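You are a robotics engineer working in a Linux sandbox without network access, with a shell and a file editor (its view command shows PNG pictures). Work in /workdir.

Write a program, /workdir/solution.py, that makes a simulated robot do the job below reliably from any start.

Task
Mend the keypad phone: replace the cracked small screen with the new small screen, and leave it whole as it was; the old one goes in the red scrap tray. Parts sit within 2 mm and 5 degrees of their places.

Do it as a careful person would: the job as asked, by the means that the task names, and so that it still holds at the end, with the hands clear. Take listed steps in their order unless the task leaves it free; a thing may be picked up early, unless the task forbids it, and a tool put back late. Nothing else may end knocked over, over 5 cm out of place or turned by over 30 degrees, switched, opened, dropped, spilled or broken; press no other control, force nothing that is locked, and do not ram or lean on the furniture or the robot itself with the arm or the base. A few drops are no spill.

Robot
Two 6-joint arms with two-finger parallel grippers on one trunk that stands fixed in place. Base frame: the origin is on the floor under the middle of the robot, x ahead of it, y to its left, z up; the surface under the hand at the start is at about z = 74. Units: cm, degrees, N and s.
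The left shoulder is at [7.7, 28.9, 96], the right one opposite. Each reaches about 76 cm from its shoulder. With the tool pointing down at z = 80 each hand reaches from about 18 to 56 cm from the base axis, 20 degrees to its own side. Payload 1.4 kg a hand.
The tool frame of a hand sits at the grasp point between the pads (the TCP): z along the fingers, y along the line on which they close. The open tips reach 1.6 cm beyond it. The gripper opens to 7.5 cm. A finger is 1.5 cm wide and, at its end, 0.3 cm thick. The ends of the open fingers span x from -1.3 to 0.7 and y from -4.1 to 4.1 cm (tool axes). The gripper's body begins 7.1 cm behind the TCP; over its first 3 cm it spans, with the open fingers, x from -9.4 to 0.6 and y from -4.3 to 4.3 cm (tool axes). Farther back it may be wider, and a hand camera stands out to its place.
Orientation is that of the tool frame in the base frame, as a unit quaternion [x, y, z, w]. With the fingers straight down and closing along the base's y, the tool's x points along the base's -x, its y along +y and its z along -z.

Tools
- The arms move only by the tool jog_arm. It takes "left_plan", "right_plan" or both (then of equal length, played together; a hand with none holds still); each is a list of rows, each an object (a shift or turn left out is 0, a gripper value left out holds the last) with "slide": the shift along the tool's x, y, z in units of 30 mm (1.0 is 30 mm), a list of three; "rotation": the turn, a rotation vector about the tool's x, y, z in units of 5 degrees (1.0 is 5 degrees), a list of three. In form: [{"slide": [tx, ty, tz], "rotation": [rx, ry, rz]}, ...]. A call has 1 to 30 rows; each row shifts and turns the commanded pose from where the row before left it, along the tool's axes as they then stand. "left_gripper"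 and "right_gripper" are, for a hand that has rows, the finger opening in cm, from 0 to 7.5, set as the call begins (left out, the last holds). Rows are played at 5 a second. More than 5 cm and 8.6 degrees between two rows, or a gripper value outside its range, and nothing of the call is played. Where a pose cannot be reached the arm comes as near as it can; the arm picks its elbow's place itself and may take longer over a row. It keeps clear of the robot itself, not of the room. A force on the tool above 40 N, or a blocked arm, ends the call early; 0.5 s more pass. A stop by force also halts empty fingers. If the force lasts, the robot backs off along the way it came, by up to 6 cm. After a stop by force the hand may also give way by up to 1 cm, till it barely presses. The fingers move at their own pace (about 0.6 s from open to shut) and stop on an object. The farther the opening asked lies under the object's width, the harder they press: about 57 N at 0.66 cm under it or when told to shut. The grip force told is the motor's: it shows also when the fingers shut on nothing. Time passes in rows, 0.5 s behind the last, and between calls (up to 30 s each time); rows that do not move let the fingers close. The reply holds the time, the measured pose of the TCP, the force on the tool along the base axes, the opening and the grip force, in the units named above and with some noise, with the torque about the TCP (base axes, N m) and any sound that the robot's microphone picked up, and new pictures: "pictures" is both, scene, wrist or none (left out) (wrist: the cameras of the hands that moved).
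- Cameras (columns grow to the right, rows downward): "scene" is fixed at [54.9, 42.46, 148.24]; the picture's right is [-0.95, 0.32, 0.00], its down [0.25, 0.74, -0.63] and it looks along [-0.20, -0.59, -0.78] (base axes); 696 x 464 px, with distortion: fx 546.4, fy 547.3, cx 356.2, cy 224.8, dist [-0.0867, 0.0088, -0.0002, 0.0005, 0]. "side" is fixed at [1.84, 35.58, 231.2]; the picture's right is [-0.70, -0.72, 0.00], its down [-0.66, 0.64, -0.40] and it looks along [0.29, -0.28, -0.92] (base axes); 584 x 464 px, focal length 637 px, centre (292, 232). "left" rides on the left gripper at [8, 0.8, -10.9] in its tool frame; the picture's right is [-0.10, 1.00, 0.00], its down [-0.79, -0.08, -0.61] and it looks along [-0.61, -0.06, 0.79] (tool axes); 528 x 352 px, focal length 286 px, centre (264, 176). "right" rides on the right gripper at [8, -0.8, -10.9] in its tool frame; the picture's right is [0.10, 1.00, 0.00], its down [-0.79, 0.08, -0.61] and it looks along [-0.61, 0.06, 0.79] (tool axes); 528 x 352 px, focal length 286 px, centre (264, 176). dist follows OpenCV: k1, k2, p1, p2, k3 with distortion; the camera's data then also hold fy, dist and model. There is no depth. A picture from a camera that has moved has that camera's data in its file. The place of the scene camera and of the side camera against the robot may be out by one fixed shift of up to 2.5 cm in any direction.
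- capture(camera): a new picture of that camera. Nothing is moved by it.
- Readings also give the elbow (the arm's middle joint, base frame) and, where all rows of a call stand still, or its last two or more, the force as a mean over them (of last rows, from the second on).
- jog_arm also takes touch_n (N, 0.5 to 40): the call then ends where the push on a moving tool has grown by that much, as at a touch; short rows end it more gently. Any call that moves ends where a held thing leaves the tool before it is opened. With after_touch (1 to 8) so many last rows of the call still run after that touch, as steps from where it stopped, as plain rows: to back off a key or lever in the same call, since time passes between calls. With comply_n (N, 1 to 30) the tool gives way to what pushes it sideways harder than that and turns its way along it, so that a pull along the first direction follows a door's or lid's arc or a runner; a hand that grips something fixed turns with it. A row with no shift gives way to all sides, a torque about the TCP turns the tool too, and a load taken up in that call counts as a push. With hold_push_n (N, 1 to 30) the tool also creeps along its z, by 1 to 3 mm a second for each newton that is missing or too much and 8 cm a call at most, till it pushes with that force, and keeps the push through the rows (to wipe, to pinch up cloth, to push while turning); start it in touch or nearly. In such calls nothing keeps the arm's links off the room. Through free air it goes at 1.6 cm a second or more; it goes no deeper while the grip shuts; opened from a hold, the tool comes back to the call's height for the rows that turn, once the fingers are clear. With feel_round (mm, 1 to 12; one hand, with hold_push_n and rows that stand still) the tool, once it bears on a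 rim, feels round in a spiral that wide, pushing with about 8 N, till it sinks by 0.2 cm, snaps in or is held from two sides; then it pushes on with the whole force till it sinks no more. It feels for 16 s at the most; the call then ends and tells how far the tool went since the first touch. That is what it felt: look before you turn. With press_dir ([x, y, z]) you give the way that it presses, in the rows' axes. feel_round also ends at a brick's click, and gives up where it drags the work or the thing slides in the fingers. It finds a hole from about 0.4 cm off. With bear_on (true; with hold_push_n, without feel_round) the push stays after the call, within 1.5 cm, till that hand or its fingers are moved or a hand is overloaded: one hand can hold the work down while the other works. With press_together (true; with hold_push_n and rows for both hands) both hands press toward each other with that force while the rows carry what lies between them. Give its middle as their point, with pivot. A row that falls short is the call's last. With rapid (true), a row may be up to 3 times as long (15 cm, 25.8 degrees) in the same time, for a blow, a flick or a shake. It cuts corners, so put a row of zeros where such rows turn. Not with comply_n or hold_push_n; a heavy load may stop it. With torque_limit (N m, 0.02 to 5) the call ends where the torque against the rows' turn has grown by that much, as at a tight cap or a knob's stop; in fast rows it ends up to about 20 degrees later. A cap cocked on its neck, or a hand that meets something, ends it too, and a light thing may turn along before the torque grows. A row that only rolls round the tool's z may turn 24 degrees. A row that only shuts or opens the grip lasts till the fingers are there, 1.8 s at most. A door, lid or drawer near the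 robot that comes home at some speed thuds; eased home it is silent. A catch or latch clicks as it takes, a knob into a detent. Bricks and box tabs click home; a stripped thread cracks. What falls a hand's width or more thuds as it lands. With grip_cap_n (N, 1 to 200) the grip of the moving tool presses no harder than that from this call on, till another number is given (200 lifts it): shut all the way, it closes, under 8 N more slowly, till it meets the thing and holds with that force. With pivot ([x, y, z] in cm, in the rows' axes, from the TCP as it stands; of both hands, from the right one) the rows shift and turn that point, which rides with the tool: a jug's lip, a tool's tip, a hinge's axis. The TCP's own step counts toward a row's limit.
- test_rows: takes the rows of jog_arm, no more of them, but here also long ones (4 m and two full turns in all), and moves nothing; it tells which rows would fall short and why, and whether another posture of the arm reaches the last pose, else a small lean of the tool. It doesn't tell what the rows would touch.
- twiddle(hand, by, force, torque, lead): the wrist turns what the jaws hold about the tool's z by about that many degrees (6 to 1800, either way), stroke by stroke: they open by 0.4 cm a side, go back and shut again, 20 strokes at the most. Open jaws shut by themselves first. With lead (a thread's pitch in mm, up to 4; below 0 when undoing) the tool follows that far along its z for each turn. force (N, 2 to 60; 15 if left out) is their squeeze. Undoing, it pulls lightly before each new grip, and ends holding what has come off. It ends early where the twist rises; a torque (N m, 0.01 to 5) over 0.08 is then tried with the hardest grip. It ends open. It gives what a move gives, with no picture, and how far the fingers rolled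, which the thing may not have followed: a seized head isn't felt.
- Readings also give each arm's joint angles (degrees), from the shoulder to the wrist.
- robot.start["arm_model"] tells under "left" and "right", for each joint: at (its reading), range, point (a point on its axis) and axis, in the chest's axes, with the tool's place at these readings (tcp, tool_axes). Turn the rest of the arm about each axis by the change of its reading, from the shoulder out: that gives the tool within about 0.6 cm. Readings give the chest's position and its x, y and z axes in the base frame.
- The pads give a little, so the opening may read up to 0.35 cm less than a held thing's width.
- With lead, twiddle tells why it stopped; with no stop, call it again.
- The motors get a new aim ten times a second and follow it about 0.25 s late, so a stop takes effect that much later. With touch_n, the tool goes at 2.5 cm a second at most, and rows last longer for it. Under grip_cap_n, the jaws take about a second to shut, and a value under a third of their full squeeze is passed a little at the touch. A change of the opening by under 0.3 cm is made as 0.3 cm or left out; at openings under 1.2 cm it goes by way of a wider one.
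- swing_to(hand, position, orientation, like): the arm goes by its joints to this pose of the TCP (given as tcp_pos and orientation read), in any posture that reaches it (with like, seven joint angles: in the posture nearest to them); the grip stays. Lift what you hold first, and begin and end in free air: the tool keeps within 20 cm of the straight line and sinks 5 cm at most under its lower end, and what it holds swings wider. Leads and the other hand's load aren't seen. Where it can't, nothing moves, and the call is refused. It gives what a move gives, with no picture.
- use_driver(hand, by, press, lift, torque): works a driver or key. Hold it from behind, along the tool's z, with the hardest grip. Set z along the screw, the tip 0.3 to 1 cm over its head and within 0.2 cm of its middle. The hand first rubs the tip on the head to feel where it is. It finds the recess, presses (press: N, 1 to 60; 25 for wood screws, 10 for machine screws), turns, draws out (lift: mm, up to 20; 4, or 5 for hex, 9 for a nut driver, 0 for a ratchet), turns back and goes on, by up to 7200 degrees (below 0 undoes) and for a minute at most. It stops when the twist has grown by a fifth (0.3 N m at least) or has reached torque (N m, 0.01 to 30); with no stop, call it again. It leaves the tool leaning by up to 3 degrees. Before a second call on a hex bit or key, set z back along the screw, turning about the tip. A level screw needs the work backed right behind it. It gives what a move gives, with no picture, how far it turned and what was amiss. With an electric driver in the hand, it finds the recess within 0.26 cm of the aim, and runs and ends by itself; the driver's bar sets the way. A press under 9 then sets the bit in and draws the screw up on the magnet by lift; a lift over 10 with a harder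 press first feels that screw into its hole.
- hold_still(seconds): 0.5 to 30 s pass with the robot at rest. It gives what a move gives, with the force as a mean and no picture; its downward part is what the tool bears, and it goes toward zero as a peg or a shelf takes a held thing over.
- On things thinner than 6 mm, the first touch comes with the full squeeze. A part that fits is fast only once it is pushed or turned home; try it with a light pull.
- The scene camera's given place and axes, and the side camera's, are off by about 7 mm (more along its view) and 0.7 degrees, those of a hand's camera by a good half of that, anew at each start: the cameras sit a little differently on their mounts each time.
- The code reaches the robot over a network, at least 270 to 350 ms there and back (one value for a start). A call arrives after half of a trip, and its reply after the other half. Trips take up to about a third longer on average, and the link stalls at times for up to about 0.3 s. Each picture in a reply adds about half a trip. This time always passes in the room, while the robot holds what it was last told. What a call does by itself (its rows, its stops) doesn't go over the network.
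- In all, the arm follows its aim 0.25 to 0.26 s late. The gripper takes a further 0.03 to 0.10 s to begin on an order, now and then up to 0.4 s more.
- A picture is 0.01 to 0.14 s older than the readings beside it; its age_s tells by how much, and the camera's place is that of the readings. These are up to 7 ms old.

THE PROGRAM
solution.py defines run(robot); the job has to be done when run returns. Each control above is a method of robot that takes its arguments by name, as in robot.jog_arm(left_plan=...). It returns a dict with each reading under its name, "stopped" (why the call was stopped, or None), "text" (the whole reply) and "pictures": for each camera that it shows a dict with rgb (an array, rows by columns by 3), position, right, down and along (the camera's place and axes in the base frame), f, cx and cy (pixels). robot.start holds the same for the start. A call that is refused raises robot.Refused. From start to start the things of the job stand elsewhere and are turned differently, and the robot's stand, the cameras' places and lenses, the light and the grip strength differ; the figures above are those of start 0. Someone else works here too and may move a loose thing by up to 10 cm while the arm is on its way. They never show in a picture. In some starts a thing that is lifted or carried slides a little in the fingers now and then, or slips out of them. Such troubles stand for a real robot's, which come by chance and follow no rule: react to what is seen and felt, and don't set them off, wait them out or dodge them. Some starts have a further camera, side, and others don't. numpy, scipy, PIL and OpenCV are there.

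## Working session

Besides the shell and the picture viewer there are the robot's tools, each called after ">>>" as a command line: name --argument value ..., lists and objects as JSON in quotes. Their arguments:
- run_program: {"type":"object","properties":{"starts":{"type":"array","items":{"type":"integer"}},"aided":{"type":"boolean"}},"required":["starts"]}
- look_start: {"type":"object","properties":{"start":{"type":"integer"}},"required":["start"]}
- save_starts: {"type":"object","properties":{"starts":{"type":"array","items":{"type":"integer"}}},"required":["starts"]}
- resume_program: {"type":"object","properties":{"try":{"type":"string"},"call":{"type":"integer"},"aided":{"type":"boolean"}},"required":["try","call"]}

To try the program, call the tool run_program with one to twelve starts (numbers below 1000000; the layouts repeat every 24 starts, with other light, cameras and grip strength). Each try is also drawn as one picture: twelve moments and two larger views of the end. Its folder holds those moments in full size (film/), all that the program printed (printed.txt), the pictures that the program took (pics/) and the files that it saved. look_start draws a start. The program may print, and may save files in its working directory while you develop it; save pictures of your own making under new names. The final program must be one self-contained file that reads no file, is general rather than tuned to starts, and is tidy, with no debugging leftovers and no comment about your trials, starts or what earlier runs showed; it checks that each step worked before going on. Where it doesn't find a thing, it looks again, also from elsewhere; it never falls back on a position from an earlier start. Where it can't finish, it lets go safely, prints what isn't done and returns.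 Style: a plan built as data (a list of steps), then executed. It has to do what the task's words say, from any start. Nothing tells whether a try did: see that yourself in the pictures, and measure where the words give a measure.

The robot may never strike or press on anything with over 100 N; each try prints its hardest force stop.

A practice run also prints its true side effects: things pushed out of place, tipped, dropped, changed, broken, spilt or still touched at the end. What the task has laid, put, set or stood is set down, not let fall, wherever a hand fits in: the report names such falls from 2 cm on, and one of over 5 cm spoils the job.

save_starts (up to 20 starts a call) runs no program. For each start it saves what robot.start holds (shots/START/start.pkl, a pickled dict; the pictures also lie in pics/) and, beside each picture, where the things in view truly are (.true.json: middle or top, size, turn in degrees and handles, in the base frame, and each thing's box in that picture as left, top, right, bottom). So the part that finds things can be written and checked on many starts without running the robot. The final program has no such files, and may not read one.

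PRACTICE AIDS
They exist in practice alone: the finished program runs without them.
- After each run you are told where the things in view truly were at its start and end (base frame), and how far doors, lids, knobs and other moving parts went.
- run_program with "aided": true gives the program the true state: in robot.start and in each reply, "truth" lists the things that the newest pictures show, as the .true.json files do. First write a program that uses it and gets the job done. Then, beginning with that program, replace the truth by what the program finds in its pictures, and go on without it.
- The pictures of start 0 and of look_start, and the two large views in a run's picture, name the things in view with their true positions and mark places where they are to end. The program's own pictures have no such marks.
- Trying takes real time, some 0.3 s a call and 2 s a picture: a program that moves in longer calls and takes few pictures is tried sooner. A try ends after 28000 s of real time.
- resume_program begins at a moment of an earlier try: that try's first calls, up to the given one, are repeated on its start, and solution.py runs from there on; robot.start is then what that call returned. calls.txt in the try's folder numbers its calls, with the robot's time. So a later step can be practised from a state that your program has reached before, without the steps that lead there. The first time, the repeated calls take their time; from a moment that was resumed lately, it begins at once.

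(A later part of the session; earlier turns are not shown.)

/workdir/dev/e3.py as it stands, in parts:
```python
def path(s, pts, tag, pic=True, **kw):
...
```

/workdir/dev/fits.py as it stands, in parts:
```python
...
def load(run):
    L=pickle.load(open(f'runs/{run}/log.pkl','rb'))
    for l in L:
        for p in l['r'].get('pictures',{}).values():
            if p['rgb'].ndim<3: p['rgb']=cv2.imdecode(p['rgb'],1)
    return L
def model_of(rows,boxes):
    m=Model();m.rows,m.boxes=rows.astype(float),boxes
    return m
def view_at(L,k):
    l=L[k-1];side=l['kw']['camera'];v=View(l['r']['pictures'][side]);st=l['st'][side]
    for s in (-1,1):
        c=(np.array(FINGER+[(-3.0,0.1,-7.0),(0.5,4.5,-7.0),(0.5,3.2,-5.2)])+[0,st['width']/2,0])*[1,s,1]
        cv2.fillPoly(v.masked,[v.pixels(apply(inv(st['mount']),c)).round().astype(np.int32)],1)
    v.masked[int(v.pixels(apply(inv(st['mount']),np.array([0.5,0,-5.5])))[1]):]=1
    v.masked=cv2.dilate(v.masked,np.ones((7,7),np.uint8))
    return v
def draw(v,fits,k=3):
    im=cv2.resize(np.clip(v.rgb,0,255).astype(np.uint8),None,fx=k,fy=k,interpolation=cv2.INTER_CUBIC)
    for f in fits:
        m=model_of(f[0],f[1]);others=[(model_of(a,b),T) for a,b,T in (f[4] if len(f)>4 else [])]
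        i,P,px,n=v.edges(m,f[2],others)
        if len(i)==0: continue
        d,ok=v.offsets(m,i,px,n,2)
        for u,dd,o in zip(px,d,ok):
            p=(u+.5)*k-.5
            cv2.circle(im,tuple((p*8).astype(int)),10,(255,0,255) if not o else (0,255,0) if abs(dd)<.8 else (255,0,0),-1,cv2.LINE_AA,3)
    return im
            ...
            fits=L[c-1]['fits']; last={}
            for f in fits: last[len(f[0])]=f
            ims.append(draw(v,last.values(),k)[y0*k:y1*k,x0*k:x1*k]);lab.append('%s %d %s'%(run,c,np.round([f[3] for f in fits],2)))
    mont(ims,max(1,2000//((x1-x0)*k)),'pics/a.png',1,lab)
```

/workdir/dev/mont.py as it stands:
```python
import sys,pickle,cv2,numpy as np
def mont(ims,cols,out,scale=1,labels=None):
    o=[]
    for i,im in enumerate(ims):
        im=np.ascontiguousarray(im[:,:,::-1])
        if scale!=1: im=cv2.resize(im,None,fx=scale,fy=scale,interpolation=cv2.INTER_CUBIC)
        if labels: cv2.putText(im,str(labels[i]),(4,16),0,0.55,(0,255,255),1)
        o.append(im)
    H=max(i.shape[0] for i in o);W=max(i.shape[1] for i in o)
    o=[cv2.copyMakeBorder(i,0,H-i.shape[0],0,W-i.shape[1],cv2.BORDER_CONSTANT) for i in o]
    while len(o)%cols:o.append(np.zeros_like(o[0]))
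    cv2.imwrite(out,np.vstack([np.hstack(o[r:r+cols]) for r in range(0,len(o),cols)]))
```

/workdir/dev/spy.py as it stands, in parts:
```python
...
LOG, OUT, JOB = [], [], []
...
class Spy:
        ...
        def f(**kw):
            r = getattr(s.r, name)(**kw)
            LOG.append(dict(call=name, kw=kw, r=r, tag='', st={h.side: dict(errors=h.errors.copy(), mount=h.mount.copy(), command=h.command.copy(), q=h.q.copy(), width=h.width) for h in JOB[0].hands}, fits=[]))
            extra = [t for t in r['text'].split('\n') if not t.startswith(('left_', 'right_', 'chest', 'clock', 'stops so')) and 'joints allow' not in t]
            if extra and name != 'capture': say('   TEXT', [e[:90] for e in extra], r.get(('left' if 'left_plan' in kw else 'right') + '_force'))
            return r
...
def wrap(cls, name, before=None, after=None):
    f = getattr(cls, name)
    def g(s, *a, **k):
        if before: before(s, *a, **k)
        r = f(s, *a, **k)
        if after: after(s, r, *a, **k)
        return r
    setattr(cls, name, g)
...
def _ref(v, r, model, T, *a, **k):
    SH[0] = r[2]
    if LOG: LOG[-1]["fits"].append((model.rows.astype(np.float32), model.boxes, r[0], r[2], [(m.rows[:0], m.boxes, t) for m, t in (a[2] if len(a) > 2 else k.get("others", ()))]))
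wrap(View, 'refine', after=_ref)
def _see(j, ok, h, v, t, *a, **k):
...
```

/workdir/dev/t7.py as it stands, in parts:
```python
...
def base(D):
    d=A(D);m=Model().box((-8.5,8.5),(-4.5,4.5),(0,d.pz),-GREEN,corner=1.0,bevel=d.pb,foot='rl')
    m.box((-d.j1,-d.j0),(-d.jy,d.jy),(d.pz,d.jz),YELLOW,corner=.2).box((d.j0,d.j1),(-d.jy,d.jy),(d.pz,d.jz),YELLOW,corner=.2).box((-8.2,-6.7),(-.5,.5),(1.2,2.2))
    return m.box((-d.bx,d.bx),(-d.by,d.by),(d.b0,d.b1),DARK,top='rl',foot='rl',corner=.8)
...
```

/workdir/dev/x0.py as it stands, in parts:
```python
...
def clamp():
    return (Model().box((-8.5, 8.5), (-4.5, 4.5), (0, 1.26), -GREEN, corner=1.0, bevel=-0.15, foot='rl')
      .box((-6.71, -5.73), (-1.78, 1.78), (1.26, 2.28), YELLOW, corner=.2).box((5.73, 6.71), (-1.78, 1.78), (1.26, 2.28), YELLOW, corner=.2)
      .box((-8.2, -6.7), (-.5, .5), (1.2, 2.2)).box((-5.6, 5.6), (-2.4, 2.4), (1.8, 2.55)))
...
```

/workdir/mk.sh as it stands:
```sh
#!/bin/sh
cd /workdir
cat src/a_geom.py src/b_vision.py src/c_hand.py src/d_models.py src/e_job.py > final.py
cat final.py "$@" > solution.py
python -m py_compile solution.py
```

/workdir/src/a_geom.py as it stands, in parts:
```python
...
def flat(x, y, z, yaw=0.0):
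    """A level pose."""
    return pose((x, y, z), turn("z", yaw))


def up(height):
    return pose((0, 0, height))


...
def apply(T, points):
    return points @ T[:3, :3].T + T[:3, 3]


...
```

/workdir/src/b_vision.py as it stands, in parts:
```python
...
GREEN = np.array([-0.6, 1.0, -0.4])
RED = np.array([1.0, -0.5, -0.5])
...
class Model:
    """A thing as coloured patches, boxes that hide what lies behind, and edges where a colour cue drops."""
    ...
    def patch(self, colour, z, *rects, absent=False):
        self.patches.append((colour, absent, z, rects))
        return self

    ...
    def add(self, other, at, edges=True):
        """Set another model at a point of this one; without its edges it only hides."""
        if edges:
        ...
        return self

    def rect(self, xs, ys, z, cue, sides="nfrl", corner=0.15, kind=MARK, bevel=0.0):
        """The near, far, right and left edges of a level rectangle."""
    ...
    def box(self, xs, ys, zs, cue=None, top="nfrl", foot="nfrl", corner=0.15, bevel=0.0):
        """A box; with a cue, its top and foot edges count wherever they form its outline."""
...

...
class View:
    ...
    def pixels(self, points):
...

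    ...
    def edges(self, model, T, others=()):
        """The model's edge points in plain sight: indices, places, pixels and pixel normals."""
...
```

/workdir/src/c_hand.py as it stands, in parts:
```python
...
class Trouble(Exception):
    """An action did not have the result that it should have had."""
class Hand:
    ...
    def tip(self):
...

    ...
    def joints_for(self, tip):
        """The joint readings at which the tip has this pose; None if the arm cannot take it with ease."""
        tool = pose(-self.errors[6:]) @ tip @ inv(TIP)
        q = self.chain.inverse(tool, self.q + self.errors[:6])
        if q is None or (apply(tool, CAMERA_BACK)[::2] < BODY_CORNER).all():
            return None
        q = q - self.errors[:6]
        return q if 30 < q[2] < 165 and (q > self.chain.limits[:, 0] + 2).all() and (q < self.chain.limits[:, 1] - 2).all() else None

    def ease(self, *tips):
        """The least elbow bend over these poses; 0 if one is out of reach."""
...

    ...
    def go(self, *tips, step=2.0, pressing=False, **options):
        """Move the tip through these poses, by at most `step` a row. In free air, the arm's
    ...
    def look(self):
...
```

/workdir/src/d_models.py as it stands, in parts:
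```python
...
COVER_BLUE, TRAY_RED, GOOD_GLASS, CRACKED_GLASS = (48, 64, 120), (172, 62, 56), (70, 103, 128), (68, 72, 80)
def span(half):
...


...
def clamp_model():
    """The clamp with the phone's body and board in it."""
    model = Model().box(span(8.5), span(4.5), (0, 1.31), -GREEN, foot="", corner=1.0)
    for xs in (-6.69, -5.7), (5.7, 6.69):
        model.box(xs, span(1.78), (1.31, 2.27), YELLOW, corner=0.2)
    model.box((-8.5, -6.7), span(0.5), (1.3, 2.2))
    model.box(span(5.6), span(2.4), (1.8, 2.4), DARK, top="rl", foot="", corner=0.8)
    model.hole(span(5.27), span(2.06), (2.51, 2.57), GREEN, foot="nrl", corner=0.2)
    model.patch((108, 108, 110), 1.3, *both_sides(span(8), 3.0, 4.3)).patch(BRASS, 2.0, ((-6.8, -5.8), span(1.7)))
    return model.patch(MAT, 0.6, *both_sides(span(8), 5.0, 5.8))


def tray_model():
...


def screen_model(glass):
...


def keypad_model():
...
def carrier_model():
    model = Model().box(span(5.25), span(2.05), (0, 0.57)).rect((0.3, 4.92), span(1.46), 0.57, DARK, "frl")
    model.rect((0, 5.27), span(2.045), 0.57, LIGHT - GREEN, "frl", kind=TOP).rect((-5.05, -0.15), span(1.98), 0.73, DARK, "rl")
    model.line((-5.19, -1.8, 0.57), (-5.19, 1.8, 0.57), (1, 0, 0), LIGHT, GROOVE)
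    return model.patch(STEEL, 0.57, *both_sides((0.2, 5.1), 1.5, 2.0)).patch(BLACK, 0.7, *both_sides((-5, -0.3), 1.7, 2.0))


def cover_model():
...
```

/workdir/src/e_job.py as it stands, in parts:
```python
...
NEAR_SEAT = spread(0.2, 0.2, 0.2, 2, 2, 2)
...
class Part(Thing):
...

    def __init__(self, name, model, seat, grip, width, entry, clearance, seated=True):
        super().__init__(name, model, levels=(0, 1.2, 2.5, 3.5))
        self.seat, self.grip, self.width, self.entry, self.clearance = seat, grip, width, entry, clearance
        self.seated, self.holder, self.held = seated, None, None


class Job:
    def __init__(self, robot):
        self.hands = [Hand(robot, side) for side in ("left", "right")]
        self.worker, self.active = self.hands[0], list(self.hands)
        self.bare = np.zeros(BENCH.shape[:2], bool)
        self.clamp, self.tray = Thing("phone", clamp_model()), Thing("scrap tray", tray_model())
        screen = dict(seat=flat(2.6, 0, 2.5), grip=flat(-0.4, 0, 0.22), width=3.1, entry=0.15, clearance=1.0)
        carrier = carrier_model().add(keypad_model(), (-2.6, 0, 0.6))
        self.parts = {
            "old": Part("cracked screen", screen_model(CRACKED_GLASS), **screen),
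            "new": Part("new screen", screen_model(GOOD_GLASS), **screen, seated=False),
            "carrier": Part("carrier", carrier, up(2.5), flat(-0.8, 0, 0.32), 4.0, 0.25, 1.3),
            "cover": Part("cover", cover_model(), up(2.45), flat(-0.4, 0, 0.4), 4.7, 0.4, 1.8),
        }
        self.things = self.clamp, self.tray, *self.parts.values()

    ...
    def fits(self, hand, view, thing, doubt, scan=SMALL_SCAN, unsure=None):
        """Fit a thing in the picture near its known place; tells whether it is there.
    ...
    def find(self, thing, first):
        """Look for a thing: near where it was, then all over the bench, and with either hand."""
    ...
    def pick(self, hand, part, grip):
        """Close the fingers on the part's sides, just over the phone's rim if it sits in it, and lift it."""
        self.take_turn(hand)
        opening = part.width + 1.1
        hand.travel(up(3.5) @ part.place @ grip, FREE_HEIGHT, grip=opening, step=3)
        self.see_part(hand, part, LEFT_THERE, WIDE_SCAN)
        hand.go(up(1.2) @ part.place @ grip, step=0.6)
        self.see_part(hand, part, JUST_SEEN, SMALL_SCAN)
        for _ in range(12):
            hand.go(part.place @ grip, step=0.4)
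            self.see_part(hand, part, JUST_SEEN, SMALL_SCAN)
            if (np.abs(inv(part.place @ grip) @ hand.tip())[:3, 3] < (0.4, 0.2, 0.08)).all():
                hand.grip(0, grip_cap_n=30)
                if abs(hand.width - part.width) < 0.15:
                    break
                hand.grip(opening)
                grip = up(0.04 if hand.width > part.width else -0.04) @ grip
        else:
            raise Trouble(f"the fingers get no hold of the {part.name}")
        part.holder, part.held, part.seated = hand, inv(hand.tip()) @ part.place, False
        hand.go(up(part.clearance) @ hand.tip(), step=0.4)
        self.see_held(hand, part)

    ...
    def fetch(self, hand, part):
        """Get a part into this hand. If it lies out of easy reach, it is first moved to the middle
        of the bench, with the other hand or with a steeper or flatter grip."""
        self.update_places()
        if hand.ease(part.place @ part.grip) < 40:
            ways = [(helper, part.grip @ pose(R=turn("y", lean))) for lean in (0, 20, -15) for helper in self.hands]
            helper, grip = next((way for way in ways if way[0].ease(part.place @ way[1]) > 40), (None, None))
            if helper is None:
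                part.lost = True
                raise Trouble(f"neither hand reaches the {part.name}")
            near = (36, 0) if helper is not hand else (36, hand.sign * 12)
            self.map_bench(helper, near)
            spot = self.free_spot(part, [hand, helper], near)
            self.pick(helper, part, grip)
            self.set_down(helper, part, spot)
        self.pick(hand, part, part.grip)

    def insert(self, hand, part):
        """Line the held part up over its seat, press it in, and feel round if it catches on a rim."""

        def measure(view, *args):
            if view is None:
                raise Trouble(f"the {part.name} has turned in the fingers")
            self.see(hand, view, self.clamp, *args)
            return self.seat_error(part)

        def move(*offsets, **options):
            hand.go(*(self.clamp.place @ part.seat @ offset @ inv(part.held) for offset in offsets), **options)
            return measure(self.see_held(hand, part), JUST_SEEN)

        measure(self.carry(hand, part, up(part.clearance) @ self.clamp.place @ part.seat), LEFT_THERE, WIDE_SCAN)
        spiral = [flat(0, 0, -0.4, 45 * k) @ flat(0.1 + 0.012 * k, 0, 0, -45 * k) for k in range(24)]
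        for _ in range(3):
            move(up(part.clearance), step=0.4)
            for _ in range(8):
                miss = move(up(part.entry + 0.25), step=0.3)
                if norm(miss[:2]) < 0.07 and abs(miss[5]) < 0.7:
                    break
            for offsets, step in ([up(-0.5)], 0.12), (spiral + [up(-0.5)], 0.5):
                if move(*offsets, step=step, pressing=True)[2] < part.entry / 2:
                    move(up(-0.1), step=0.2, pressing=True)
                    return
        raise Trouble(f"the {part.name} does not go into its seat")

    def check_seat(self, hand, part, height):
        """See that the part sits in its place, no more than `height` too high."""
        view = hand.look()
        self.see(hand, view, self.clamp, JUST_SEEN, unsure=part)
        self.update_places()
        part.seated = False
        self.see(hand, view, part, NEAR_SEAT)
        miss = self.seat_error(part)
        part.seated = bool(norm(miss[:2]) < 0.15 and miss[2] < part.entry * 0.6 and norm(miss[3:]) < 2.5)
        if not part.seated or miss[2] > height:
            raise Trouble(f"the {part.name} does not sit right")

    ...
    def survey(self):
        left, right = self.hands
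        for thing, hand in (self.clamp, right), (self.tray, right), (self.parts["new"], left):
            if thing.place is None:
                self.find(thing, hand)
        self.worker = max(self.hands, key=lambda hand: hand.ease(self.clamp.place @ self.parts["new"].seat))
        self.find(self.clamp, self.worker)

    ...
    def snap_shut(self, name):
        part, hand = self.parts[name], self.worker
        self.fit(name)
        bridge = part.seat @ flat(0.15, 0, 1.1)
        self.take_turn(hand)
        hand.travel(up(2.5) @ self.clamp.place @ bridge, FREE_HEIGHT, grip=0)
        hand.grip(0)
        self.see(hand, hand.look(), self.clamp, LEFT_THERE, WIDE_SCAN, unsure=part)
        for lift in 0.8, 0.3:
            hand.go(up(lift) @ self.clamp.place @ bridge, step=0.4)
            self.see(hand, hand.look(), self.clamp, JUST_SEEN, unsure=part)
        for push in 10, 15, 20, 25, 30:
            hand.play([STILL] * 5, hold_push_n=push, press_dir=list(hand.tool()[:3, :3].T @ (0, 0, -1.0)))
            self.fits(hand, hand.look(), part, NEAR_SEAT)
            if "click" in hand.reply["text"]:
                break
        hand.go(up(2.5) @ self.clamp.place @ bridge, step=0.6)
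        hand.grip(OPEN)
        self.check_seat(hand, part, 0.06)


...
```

View /workdir/pics/a.png

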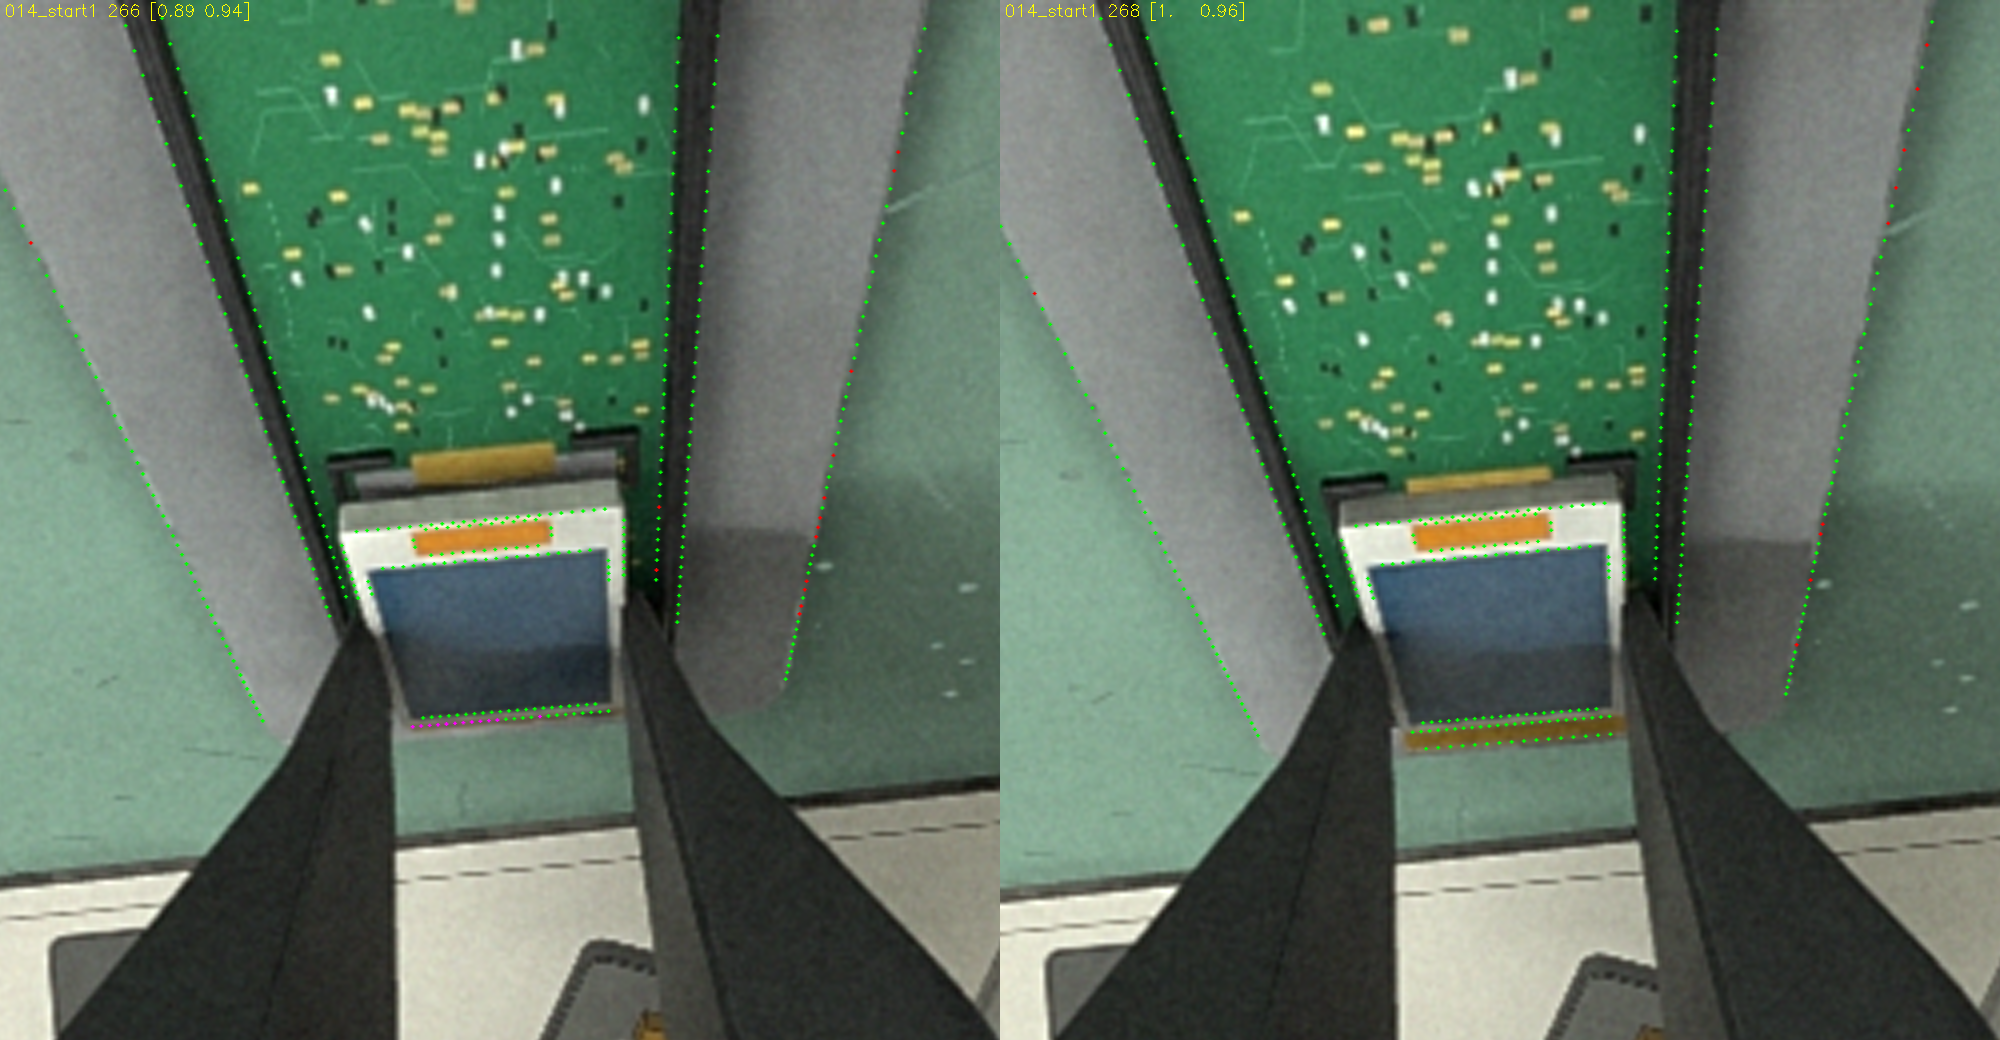

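```bash
cd /workdir && cat > dev/ortho.py <<'EOF'
import sys;sys.path.insert(0,'dev')
from fits import *
def ortho(v,T,xs,ys,z,k=40,grid=True):
    X,Y=np.meshgrid(np.arange(xs[1],xs[0],-1/k),np.arange(ys[1],ys[0],-1/k),indexing='ij')
    px=v.pixels(apply(T,np.dstack([X,Y,0*X+z]))).astype(np.float32)
    im=np.clip(cv2.remap(v.rgb,px,None,cv2.INTER_CUBIC),0,255).astype(np.uint8)
    if grid:
        for x in np.arange(np.ceil(xs[0]*2)/2,xs[1],.5):
            for y in np.arange(np.ceil(ys[0]*2)/2,ys[1],.5):
                cv2.circle(im,(int(round((ys[1]-y)*k)),int(round((xs[1]-x)*k))),2 if x%1==0 and y%1==0 else 1,(255,255,0) if x==0 or y==0 else (255,0,255),-1)
    return im
if __name__=='__main__':
    ims,lab=[],[]
    x0,x1,y0,y1,z,k=map(float,sys.argv[2].split(','))
    for item in sys.argv[1].split(','):
        run,c=item.split(':');L=load(run)
        for c in c.split('+'):
            c=int(c);v=view_at(L,c);ims.append(ortho(v,L[c-1]['fits'][int(sys.argv[3]) if len(sys.argv)>3 else -1][2],(x0,x1),(y0,y1),z,k));lab.append('%s %d'%(run,c))
    mont(ims,max(1,2000//ims[0].shape[1]),'pics/a.png',1,lab)
EOF
grep -A3 "== insert.*new" runs/014_start15/trace.txt | cut -c1-150; python dev/ortho.py 014_start0:263+265+267,014_start1:250 -1,3,-2.4,2.4,2.5,100
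```

```text
#112 == insert left new screen
#114 held new screen 0.81  [ 0.1  -0.01  0.03 -0.24 -0.2   0.03] w 3.09 true [58.4, 14.3, 78.9] 1.0 1
#114 see phone 1.00  at [56.85 13.74 73.97 -0.03 -0.02  4.04] new screen [ 0.18  0.27  2.2  -0.19 -0.6   0.34] F [-3.4, 1.2, 0.0] 
#116 held new screen 0.80  [ 0.09 -0.01  0.04 -0.25 -0.26  0.08] w 3.09 true [58.2, 14.1, 77.7] 0.0 1
```

View /workdir/pics/a.png

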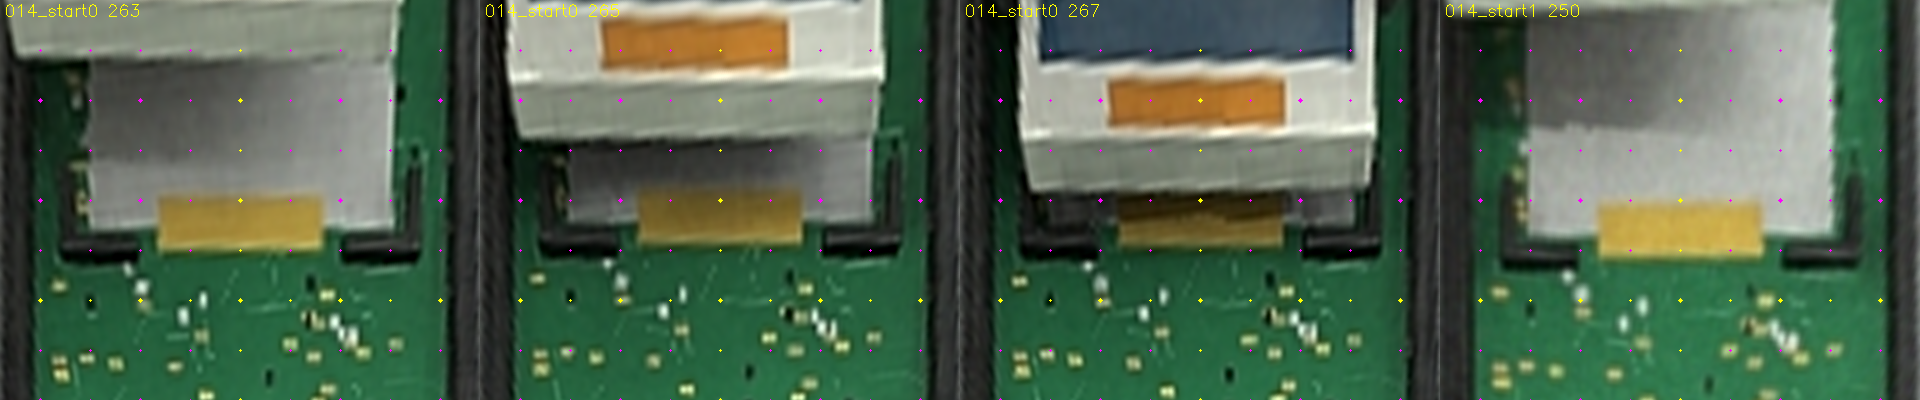

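```bash
cd /workdir && grep -h -B1 -A2 "grip [34]\.[0-9]* " runs/014_start{0,1,15,23}/trace.txt | grep -A2 "tip/carrier" | cut -c1-120; python - <<'EOF'
p='src/d_models.py';s=open(p).read()
s=s.replace('''    model.patch((108, 108, 110)''','''    model.rect((0.5, 1.05), span(0.82), 2.5, RED, "nrl", corner=0.1)
    for ys in (-1.8, -1.02), (1.02, 1.8):
        model.rect((0.38, 0.5), ys, 2.5, -GREEN, "n", corner=0.1)
    model.patch((108, 108, 110)''')
s=s.replace("box(span(5.25), span(2.05), (0, 0.57))","box(span(5.45), span(2.15), (0, 0.57))")
open(p,'w').write(s)
p='src/c_hand.py';s=open(p).read()
s=s.replace("30 < q[2] < 165","20 < q[2] < 165")
open(p,'w').write(s)
p='src/e_job.py';s=open(p).read()
s=s.replace('''for thing, hand in (self.clamp, right), (self.tray, right), (self.parts["new"], left):
            if thing.place is None:
                self.find(thing, hand)
''','''for thing, hand in (self.clamp, left), (self.parts["new"], left), (self.clamp, right), (self.tray, right):
            self.find(thing, hand)
''')
s=s.replace("hand.ease(part.place @ part.grip) < 40","hand.ease(part.place @ part.grip) < 32").replace("ease(part.place @ way[1]) > 40","ease(part.place @ way[1]) > 32")
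s=s.replace('''            if (np.abs(inv(part.place @ grip) @ hand.tip())[:3, 3] < (0.4, 0.2, 0.08)).all():
''','''            if (np.abs(inv(part.place @ grip) @ hand.tip())[:3, 3] < (0.4, 0.2, part.leeway)).all():
''')
s=s.replace("seat, grip, width, entry, clearance, seated=True):","seat, grip, leeway, width, entry, clearance, seated=True):")
s=s.replace("self.seat, self.grip, self.width, self.entry, self.clearance = seat, grip, width, entry, clearance","self.seat, self.grip, self.leeway, self.width = seat, grip, leeway, width\n        self.entry, self.clearance = entry, clearance")
s=s.replace("grip=flat(-0.4, 0, 0.22), width","grip=flat(-0.4, 0, 0.24), leeway=0.13, width")
s=s.replace("flat(-0.8, 0, 0.32), 4.0,","flat(-0.8, 0, 0.32), 0.08, 4.0,").replace("flat(-0.4, 0, 0.4), 4.7,","flat(-0.4, 0, 0.4), 0.2, 4.7,")
old=s[s.index("        spiral = ["):s.index("    def check_seat")]
new='''        move(up(part.clearance), step=0.4)
        for aside in 0, 0, -0.08, 0.08, 0, -0.14, 0.14, 0:
            for _ in range(6):
                miss = move(flat(aside, 0, part.entry + 0.25), step=0.3)
                if norm(miss[:2] - (aside, 0)) < 0.07 and abs(miss[5]) < 0.7:
                    break
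            miss = move(flat(aside, 0, -0.25), step=0.12, pressing=True)
            if miss[2] >= part.entry / 2 and norm(miss[:2]) < 0.12:
                miss = move(flat(aside, 0, -0.55), step=0.12, pressing=True)
            if miss[2] < part.entry / 2:
                return
        raise Trouble(f"the {part.name} does not go into its seat")

'''
s=s.replace(old,new)
s=s.replace('''        for push in 10, 15, 20, 25, 30:''','''        for push in 18, 22, 26, 30:''')
s=s.replace('''            self.fits(hand, hand.look(), part, NEAR_SEAT)
            if "click" in hand.reply["text"]:
                break
        hand.go(up(2.5) @ self.clamp.place @ bridge, step=0.6)
''','''            if "snap" in hand.reply["text"]:
                break
        for lift in 2.5, 2.0:
            hand.go(up(lift) @ self.clamp.place @ bridge, step=0.6)
''')
open(p,'w').write(s)
p='dev/spy.py';s=open(p).read()
old=s[s.index("    if LOG: LOG[-1][\"fits\"]"):s.index("wrap(View, 'refine'")]
new='''    if LOG: LOG[-1]["fits"].append(dict(T=r[0], share=r[2], made=made(model), others=[(made(m), t) for m, t in (a[2] if len(a) > 2 else k.get("others", ()))]))
def made(m):
    for t in JOB[0].things:
        if t.model is m: return [(t.name, (0, 0, 0), True)]
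    return [(made(o)[0][0], tuple(at), e) for o, at, e in m.made]
wrap(Model, 'add', before=lambda m, o, at, edges=True: m.__dict__.setdefault('made', []).append((o, at, edges)))
'''
s=s.replace(old,new)
open(p,'w').write(s)
p='dev/fits.py';s=open(p).read()
old=s[s.index("def model_of"):s.index("def view_at")]
new='''def base_models(): return {'phone':clamp_model(),'scrap tray':tray_model(),'cracked screen':screen_model(CRACKED_GLASS),'new screen':screen_model(GOOD_GLASS),'carrier':carrier_model().add(keypad_model(),(-2.6,0,0.6)),'cover':cover_model(),'keypad':keypad_model()}
BASE=base_models()
def model_of(made,base=BASE):
    m=Model()
    for n,at,e in made: m.add(base[n],at,e)
    return m
'''
s=s.replace(old,new)
s=s.replace("m=model_of(f[0],f[1]);others=[(model_of(a,b),T) for a,b,T in (f[4] if len(f)>4 else [])]","m=model_of(f['made']);others=[(model_of(a),T) for a,T in f['others']]").replace("v.edges(m,f[2],others)","v.edges(m,f['T'],others)").replace("last[len(f[0])]=f","last[f['made'][0][0]]=f").replace("f[3] for f","f['share'] for f")
open(p,'w').write(s)
p='dev/ortho.py';s=open(p).read()
s=s.replace("else -1][2]","else -1]['T']");open(p,'w').write(s)
EOF
./mk.sh dev/spy.py; nproc; free -g | head -2
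```

```text
#45 see phone 0.87  tip/carrier [0.01 0.02 0.07] 
#46 grip 3.99 28.0
#48 held carrier 0.90  [-0.05  0.02 -0.01  0.05 -0.29 -0.17] w 3.99 true [50.8, -6.1, 77.9] 0.0 0
--
#50 see phone 0.86  tip/carrier [ 0.01 -0.08  0.07] 
#51 grip 3.99 25.9
#53 held carrier 0.93  [-0.06 -0.03 -0.05 -0.45 -0.03  0.12] w 3.99 true [51.0, 4.0, 77.8] 0.0 0
--
#46 see phone 0.88  tip/carrier [-0.06  0.09 -0.02] 
#47 grip 3.99 28.2
#49 held carrier 0.92  [-0.12 -0.01  0.04  0.24  0.13  0.08] w 3.99 true [55.9, 14.0, 77.8] 0.0 1
--
#48 see phone 0.85  tip/carrier [-0.01 -0.12 -0.02] 
#49 grip 4.35 29.6
#52 see phone 0.85  tip/carrier [-0.12  0.06 -0.23] 
#54 see phone 0.84  tip/carrier [-0.03  0.01 -0.08] 
--
#60 see phone 0.84  tip/carrier [0.08 0.04 0.06] 
#61 grip 3.99 29.2
#63 held carrier 0.93  [-0.09 -0.   -0.08  0.05  0.07 -0.06] w 3.99 true [50.9, 4.1, 78.1] 0.0 0
2
               total        used        free      shared  buff/cache   available
Mem:               3           0           3           0           0           3
```

>>> run_program --starts '[2,3,4,5,6,23]' --aided true

```text
start 2: the program ran to its end; ended at 268 s after 175 calls; force stops 0; side effects: none; picture: runs/015_start2/film.png
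truly, at the start (base frame, cm): new small screen middle [48.9, 16.2, 75.3], turned -94.0 degrees; steel carrier middle [51.0, -6.0, 76.9], turned -90.0 degrees; keypad middle [48.4, -6.0, 77.4], turned -90.0 degrees; keypad phone body middle [51.0, -6.0, 76.3], turned -90.0 degrees; blue phone cover middle [51.0, -6.0, 77.0], turned -90.0 degrees; cracked small screen middle [53.6, -6.0, 76.8], turned -90.0 degrees; red scrap tray top [50.2, -19.7, 74.4], turned -78.0 degrees; red scrap tray middle [50.2, -19.7, 74.5], turned -78.0 degrees; blue parts tray middle [48.9, 16.2, 74.5], turned -94.0 degrees; phone clamp middle [51.0, -6.0, 75.2], turned -90.0 degrees
truly, at the end (base frame, cm): new small screen middle [53.6, -6.0, 76.8], turned -90.0 degrees; steel carrier middle [51.0, -6.0, 76.9], turned -90.0 degrees; keypad middle [48.4, -6.0, 77.4], turned -90.0 degrees; keypad phone body middle [51.0, -6.0, 76.3], turned -90.0 degrees; blue phone cover middle [51.0, -6.0, 77.0], turned -90.0 degrees; cracked small screen middle [50.4, -19.7, 74.6], turned -76.0 degrees; red scrap tray top [50.2, -19.7, 74.4], turned -78.0 degrees; red scrap tray middle [50.2, -19.7, 74.5], turned -78.0 degrees; blue parts tray middle [48.9, 16.2, 74.5], turned -94.0 degrees; phone clamp middle [51.0, -6.0, 75.2], turned -90.0 degrees
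The phone is mended.

start 3: the program ran to its end; ended at 276 s after 187 calls; force stops 0; side effects: none; picture: runs/015_start3/film.png
truly, at the start (base frame, cm): new small screen middle [50.0, 12.0, 75.3], turned -100.0 degrees; steel carrier middle [51.0, -6.0, 76.9], turned -90.0 degrees; keypad middle [48.4, -6.0, 77.4], turned -90.0 degrees; keypad phone body middle [51.0, -6.0, 76.3], turned -90.0 degrees; blue phone cover middle [51.0, -6.0, 77.0], turned -90.0 degrees; cracked small screen middle [53.6, -6.0, 76.8], turned -90.0 degrees; red scrap tray top [55.5, -26.9, 74.4], turned -91.0 degrees; red scrap tray middle [55.5, -26.9, 74.5], turned -91.0 degrees; phone clamp middle [51.0, -6.0, 75.2], turned -90.0 degrees; blue parts tray middle [50.0, 12.0, 74.5], turned -100.0 degrees
truly, at the end (base frame, cm): new small screen middle [53.6, -6.0, 76.8], turned -90.0 degrees; steel carrier middle [51.0, -6.0, 76.9], turned -90.0 degrees; keypad middle [48.4, -6.0, 77.4], turned -90.0 degrees; keypad phone body middle [51.0, -6.0, 76.3], turned -90.0 degrees; blue phone cover middle [51.0, -6.0, 77.0], turned -90.0 degrees; cracked small screen middle [55.6, -26.9, 74.6], turned -87.0 degrees; red scrap tray top [55.5, -26.9, 74.4], turned -91.0 degrees; blue parts tray middle [50.0, 12.0, 74.5], turned -100.0 degrees; red scrap tray middle [55.5, -26.9, 74.5], turned -91.0 degrees; phone clamp middle [51.0, -6.0, 75.2], turned -90.0 degrees
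The phone is mended.

start 4: the program ran to its end; ended at 460 s after 339 calls; force stops 0; side effects: none; picture: runs/015_start4/film.png
truly, at the start (base frame, cm): new small screen middle [46.1, 28.3, 75.3], turned -105.0 degrees; steel carrier middle [51.0, 9.0, 76.9], turned -90.0 degrees; keypad middle [48.4, 9.0, 77.4], turned -90.0 degrees; keypad phone body middle [51.0, 9.0, 76.3], turned -90.0 degrees; blue phone cover middle [51.0, 9.0, 77.0], turned -90.0 degrees; cracked small screen middle [53.6, 9.0, 76.8], turned -90.0 degrees; red scrap tray top [52.9, -7.7, 74.4], turned -94.0 degrees; blue parts tray middle [46.1, 28.3, 74.5], turned -105.0 degrees; phone clamp middle [51.0, 9.0, 75.2], turned -90.0 degrees; red scrap tray middle [52.9, -7.7, 74.5], turned -94.0 degrees
truly, at the end (base frame, cm): new small screen middle [53.6, 9.0, 76.8], turned -90.0 degrees; steel carrier middle [51.0, 9.0, 76.9], turned -90.0 degrees; keypad middle [48.4, 9.0, 77.4], turned -90.0 degrees; keypad phone body middle [51.0, 9.0, 76.3], turned -90.0 degrees; blue phone cover middle [51.0, 9.0, 77.0], turned -90.0 degrees; cracked small screen middle [53.1, -7.6, 74.6], turned -66.0 degrees; red scrap tray top [52.9, -7.7, 74.4], turned -94.0 degrees; blue parts tray middle [46.1, 28.3, 74.5], turned -105.0 degrees; phone clamp middle [51.0, 9.0, 75.2], turned -90.0 degrees; red scrap tray middle [52.9, -7.7, 74.5], turned -94.0 degrees
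put the carrier and the keypad back: the carrier does not go into its seat
The phone is mended.

start 5: the program ran to its end; ended at 320 s after 232 calls; force stops 0; side effects: none; picture: runs/015_start5/film.png
truly, at the start (base frame, cm): new small screen middle [48.8, 18.1, 75.3], turned -85.0 degrees; steel carrier middle [51.0, 4.0, 76.9], turned -90.0 degrees; keypad middle [48.4, 4.0, 77.4], turned -90.0 degrees; keypad phone body middle [51.0, 4.0, 76.3], turned -90.0 degrees; blue phone cover middle [51.0, 4.0, 77.0], turned -90.0 degrees; cracked small screen middle [53.6, 4.0, 76.8], turned -90.0 degrees; red scrap tray top [53.1, -16.7, 74.4], turned -80.0 degrees; blue parts tray middle [48.8, 18.1, 74.5], turned -85.0 degrees; phone clamp middle [51.0, 4.0, 75.2], turned -90.0 degrees; red scrap tray middle [53.1, -16.7, 74.5], turned -80.0 degrees
truly, at the end (base frame, cm): new small screen middle [53.6, 4.0, 76.8], turned -90.0 degrees; steel carrier middle [51.0, 4.0, 76.9], turned -90.0 degrees; keypad middle [48.4, 4.0, 77.4], turned -90.0 degrees; keypad phone body middle [51.0, 4.0, 76.3], turned -90.0 degrees; blue phone cover middle [51.0, 4.0, 77.0], turned -90.0 degrees; cracked small screen middle [53.1, -16.6, 74.6], turned -75.0 degrees; red scrap tray top [53.1, -16.7, 74.4], turned -80.0 degrees; blue parts tray middle [48.8, 18.1, 74.5], turned -85.0 degrees; red scrap tray middle [53.1, -16.7, 74.5], turned -80.0 degrees; phone clamp middle [51.0, 4.0, 75.2], turned -90.0 degrees
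put the cover back: the phone is not where it was
The phone is mended.

start 6: the program ran to its end; ended at 304 s after 189 calls; force stops 0; side effects: none; picture: runs/015_start6/film.png
truly, at the start (base frame, cm): new small screen middle [49.3, 38.7, 75.3], turned -103.0 degrees; steel carrier middle [51.0, 14.0, 76.9], turned -90.0 degrees; keypad middle [48.4, 14.0, 77.4], turned -90.0 degrees; keypad phone body middle [51.0, 14.0, 76.3], turned -90.0 degrees; blue phone cover middle [51.0, 14.0, 77.0], turned -90.0 degrees; cracked small screen middle [53.6, 14.0, 76.8], turned -90.0 degrees; red scrap tray top [52.6, -9.0, 74.4], turned -114.0 degrees; phone clamp middle [51.0, 14.0, 75.2], turned -90.0 degrees; blue parts tray middle [49.3, 38.7, 74.5], turned -103.0 degrees; red scrap tray middle [52.6, -9.0, 74.5], turned -114.0 degrees; keypad phone leaflet middle [77.2, 18.4, 87.3], turned -83.0 degrees
truly, at the end (base frame, cm): new small screen middle [53.6, 14.0, 76.8], turned -90.0 degrees; steel carrier middle [51.0, 14.0, 76.9], turned -90.0 degrees; keypad middle [48.4, 14.0, 77.4], turned -90.0 degrees; keypad phone body middle [51.0, 14.0, 76.3], turned -90.0 degrees; blue phone cover middle [51.0, 14.0, 77.0], turned -90.0 degrees; cracked small screen middle [52.6, -9.0, 74.6], turned -63.0 degrees; red scrap tray top [52.6, -9.0, 74.4], turned -114.0 degrees; blue parts tray middle [49.3, 38.7, 74.5], turned -103.0 degrees; phone clamp middle [51.0, 14.0, 75.2], turned -90.0 degrees; red scrap tray middle [52.6, -9.0, 74.5], turned -114.0 degrees
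put the cracked screen in the scrap tray: the cracked screen is not where it was
The phone is mended.

start 23: the program ran to its end; ended at 436 s after 340 calls; force stops 0; side effects: none; picture: runs/015_start23/film.png
truly, at the start (base frame, cm): new small screen middle [48.8, 19.7, 75.3], turned -64.0 degrees; steel carrier middle [51.0, 4.0, 76.9], turned -90.0 degrees; keypad middle [48.4, 4.0, 77.4], turned -90.0 degrees; keypad phone body middle [51.0, 4.0, 76.3], turned -90.0 degrees; blue phone cover middle [51.0, 4.0, 77.0], turned -90.0 degrees; cracked small screen middle [53.6, 4.0, 76.8], turned -90.0 degrees; red scrap tray top [48.9, -16.8, 74.4], turned -118.0 degrees; red scrap tray middle [48.9, -16.8, 74.5], turned -118.0 degrees; blue parts tray middle [48.8, 19.7, 74.5], turned -64.0 degrees; phone clamp middle [51.0, 4.0, 75.2], turned -90.0 degrees
truly, at the end (base frame, cm): new small screen middle [53.6, 4.0, 76.8], turned -90.0 degrees; steel carrier middle [33.8, 7.3, 74.4], turned -89.0 degrees; keypad middle [31.2, 7.3, 74.9], turned -89.0 degrees; keypad phone body middle [51.0, 4.0, 76.3], turned -90.0 degrees; blue phone cover middle [35.4, 14.4, 74.5], turned -89.0 degrees; cracked small screen middle [48.8, -16.6, 74.6], turned -75.0 degrees; red scrap tray top [48.9, -16.8, 74.4], turned -118.0 degrees; blue parts tray middle [48.8, 19.7, 74.5], turned -64.0 degrees; red scrap tray middle [48.9, -16.8, 74.5], turned -118.0 degrees; phone clamp middle [51.0, 4.0, 75.2], turned -90.0 degrees
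fit the new screen: the left hand cannot reach there
fit the new screen: the new screen does not sit right
fit the new screen: the new screen does not go into its seat
fit the new screen: the new screen does not sit right
fit the new screen: the left hand cannot reach there
fit the new screen: the new screen does not sit right
Not done: fit the new screen; put the carrier and the keypad back; put the cover back; press the cover home
```

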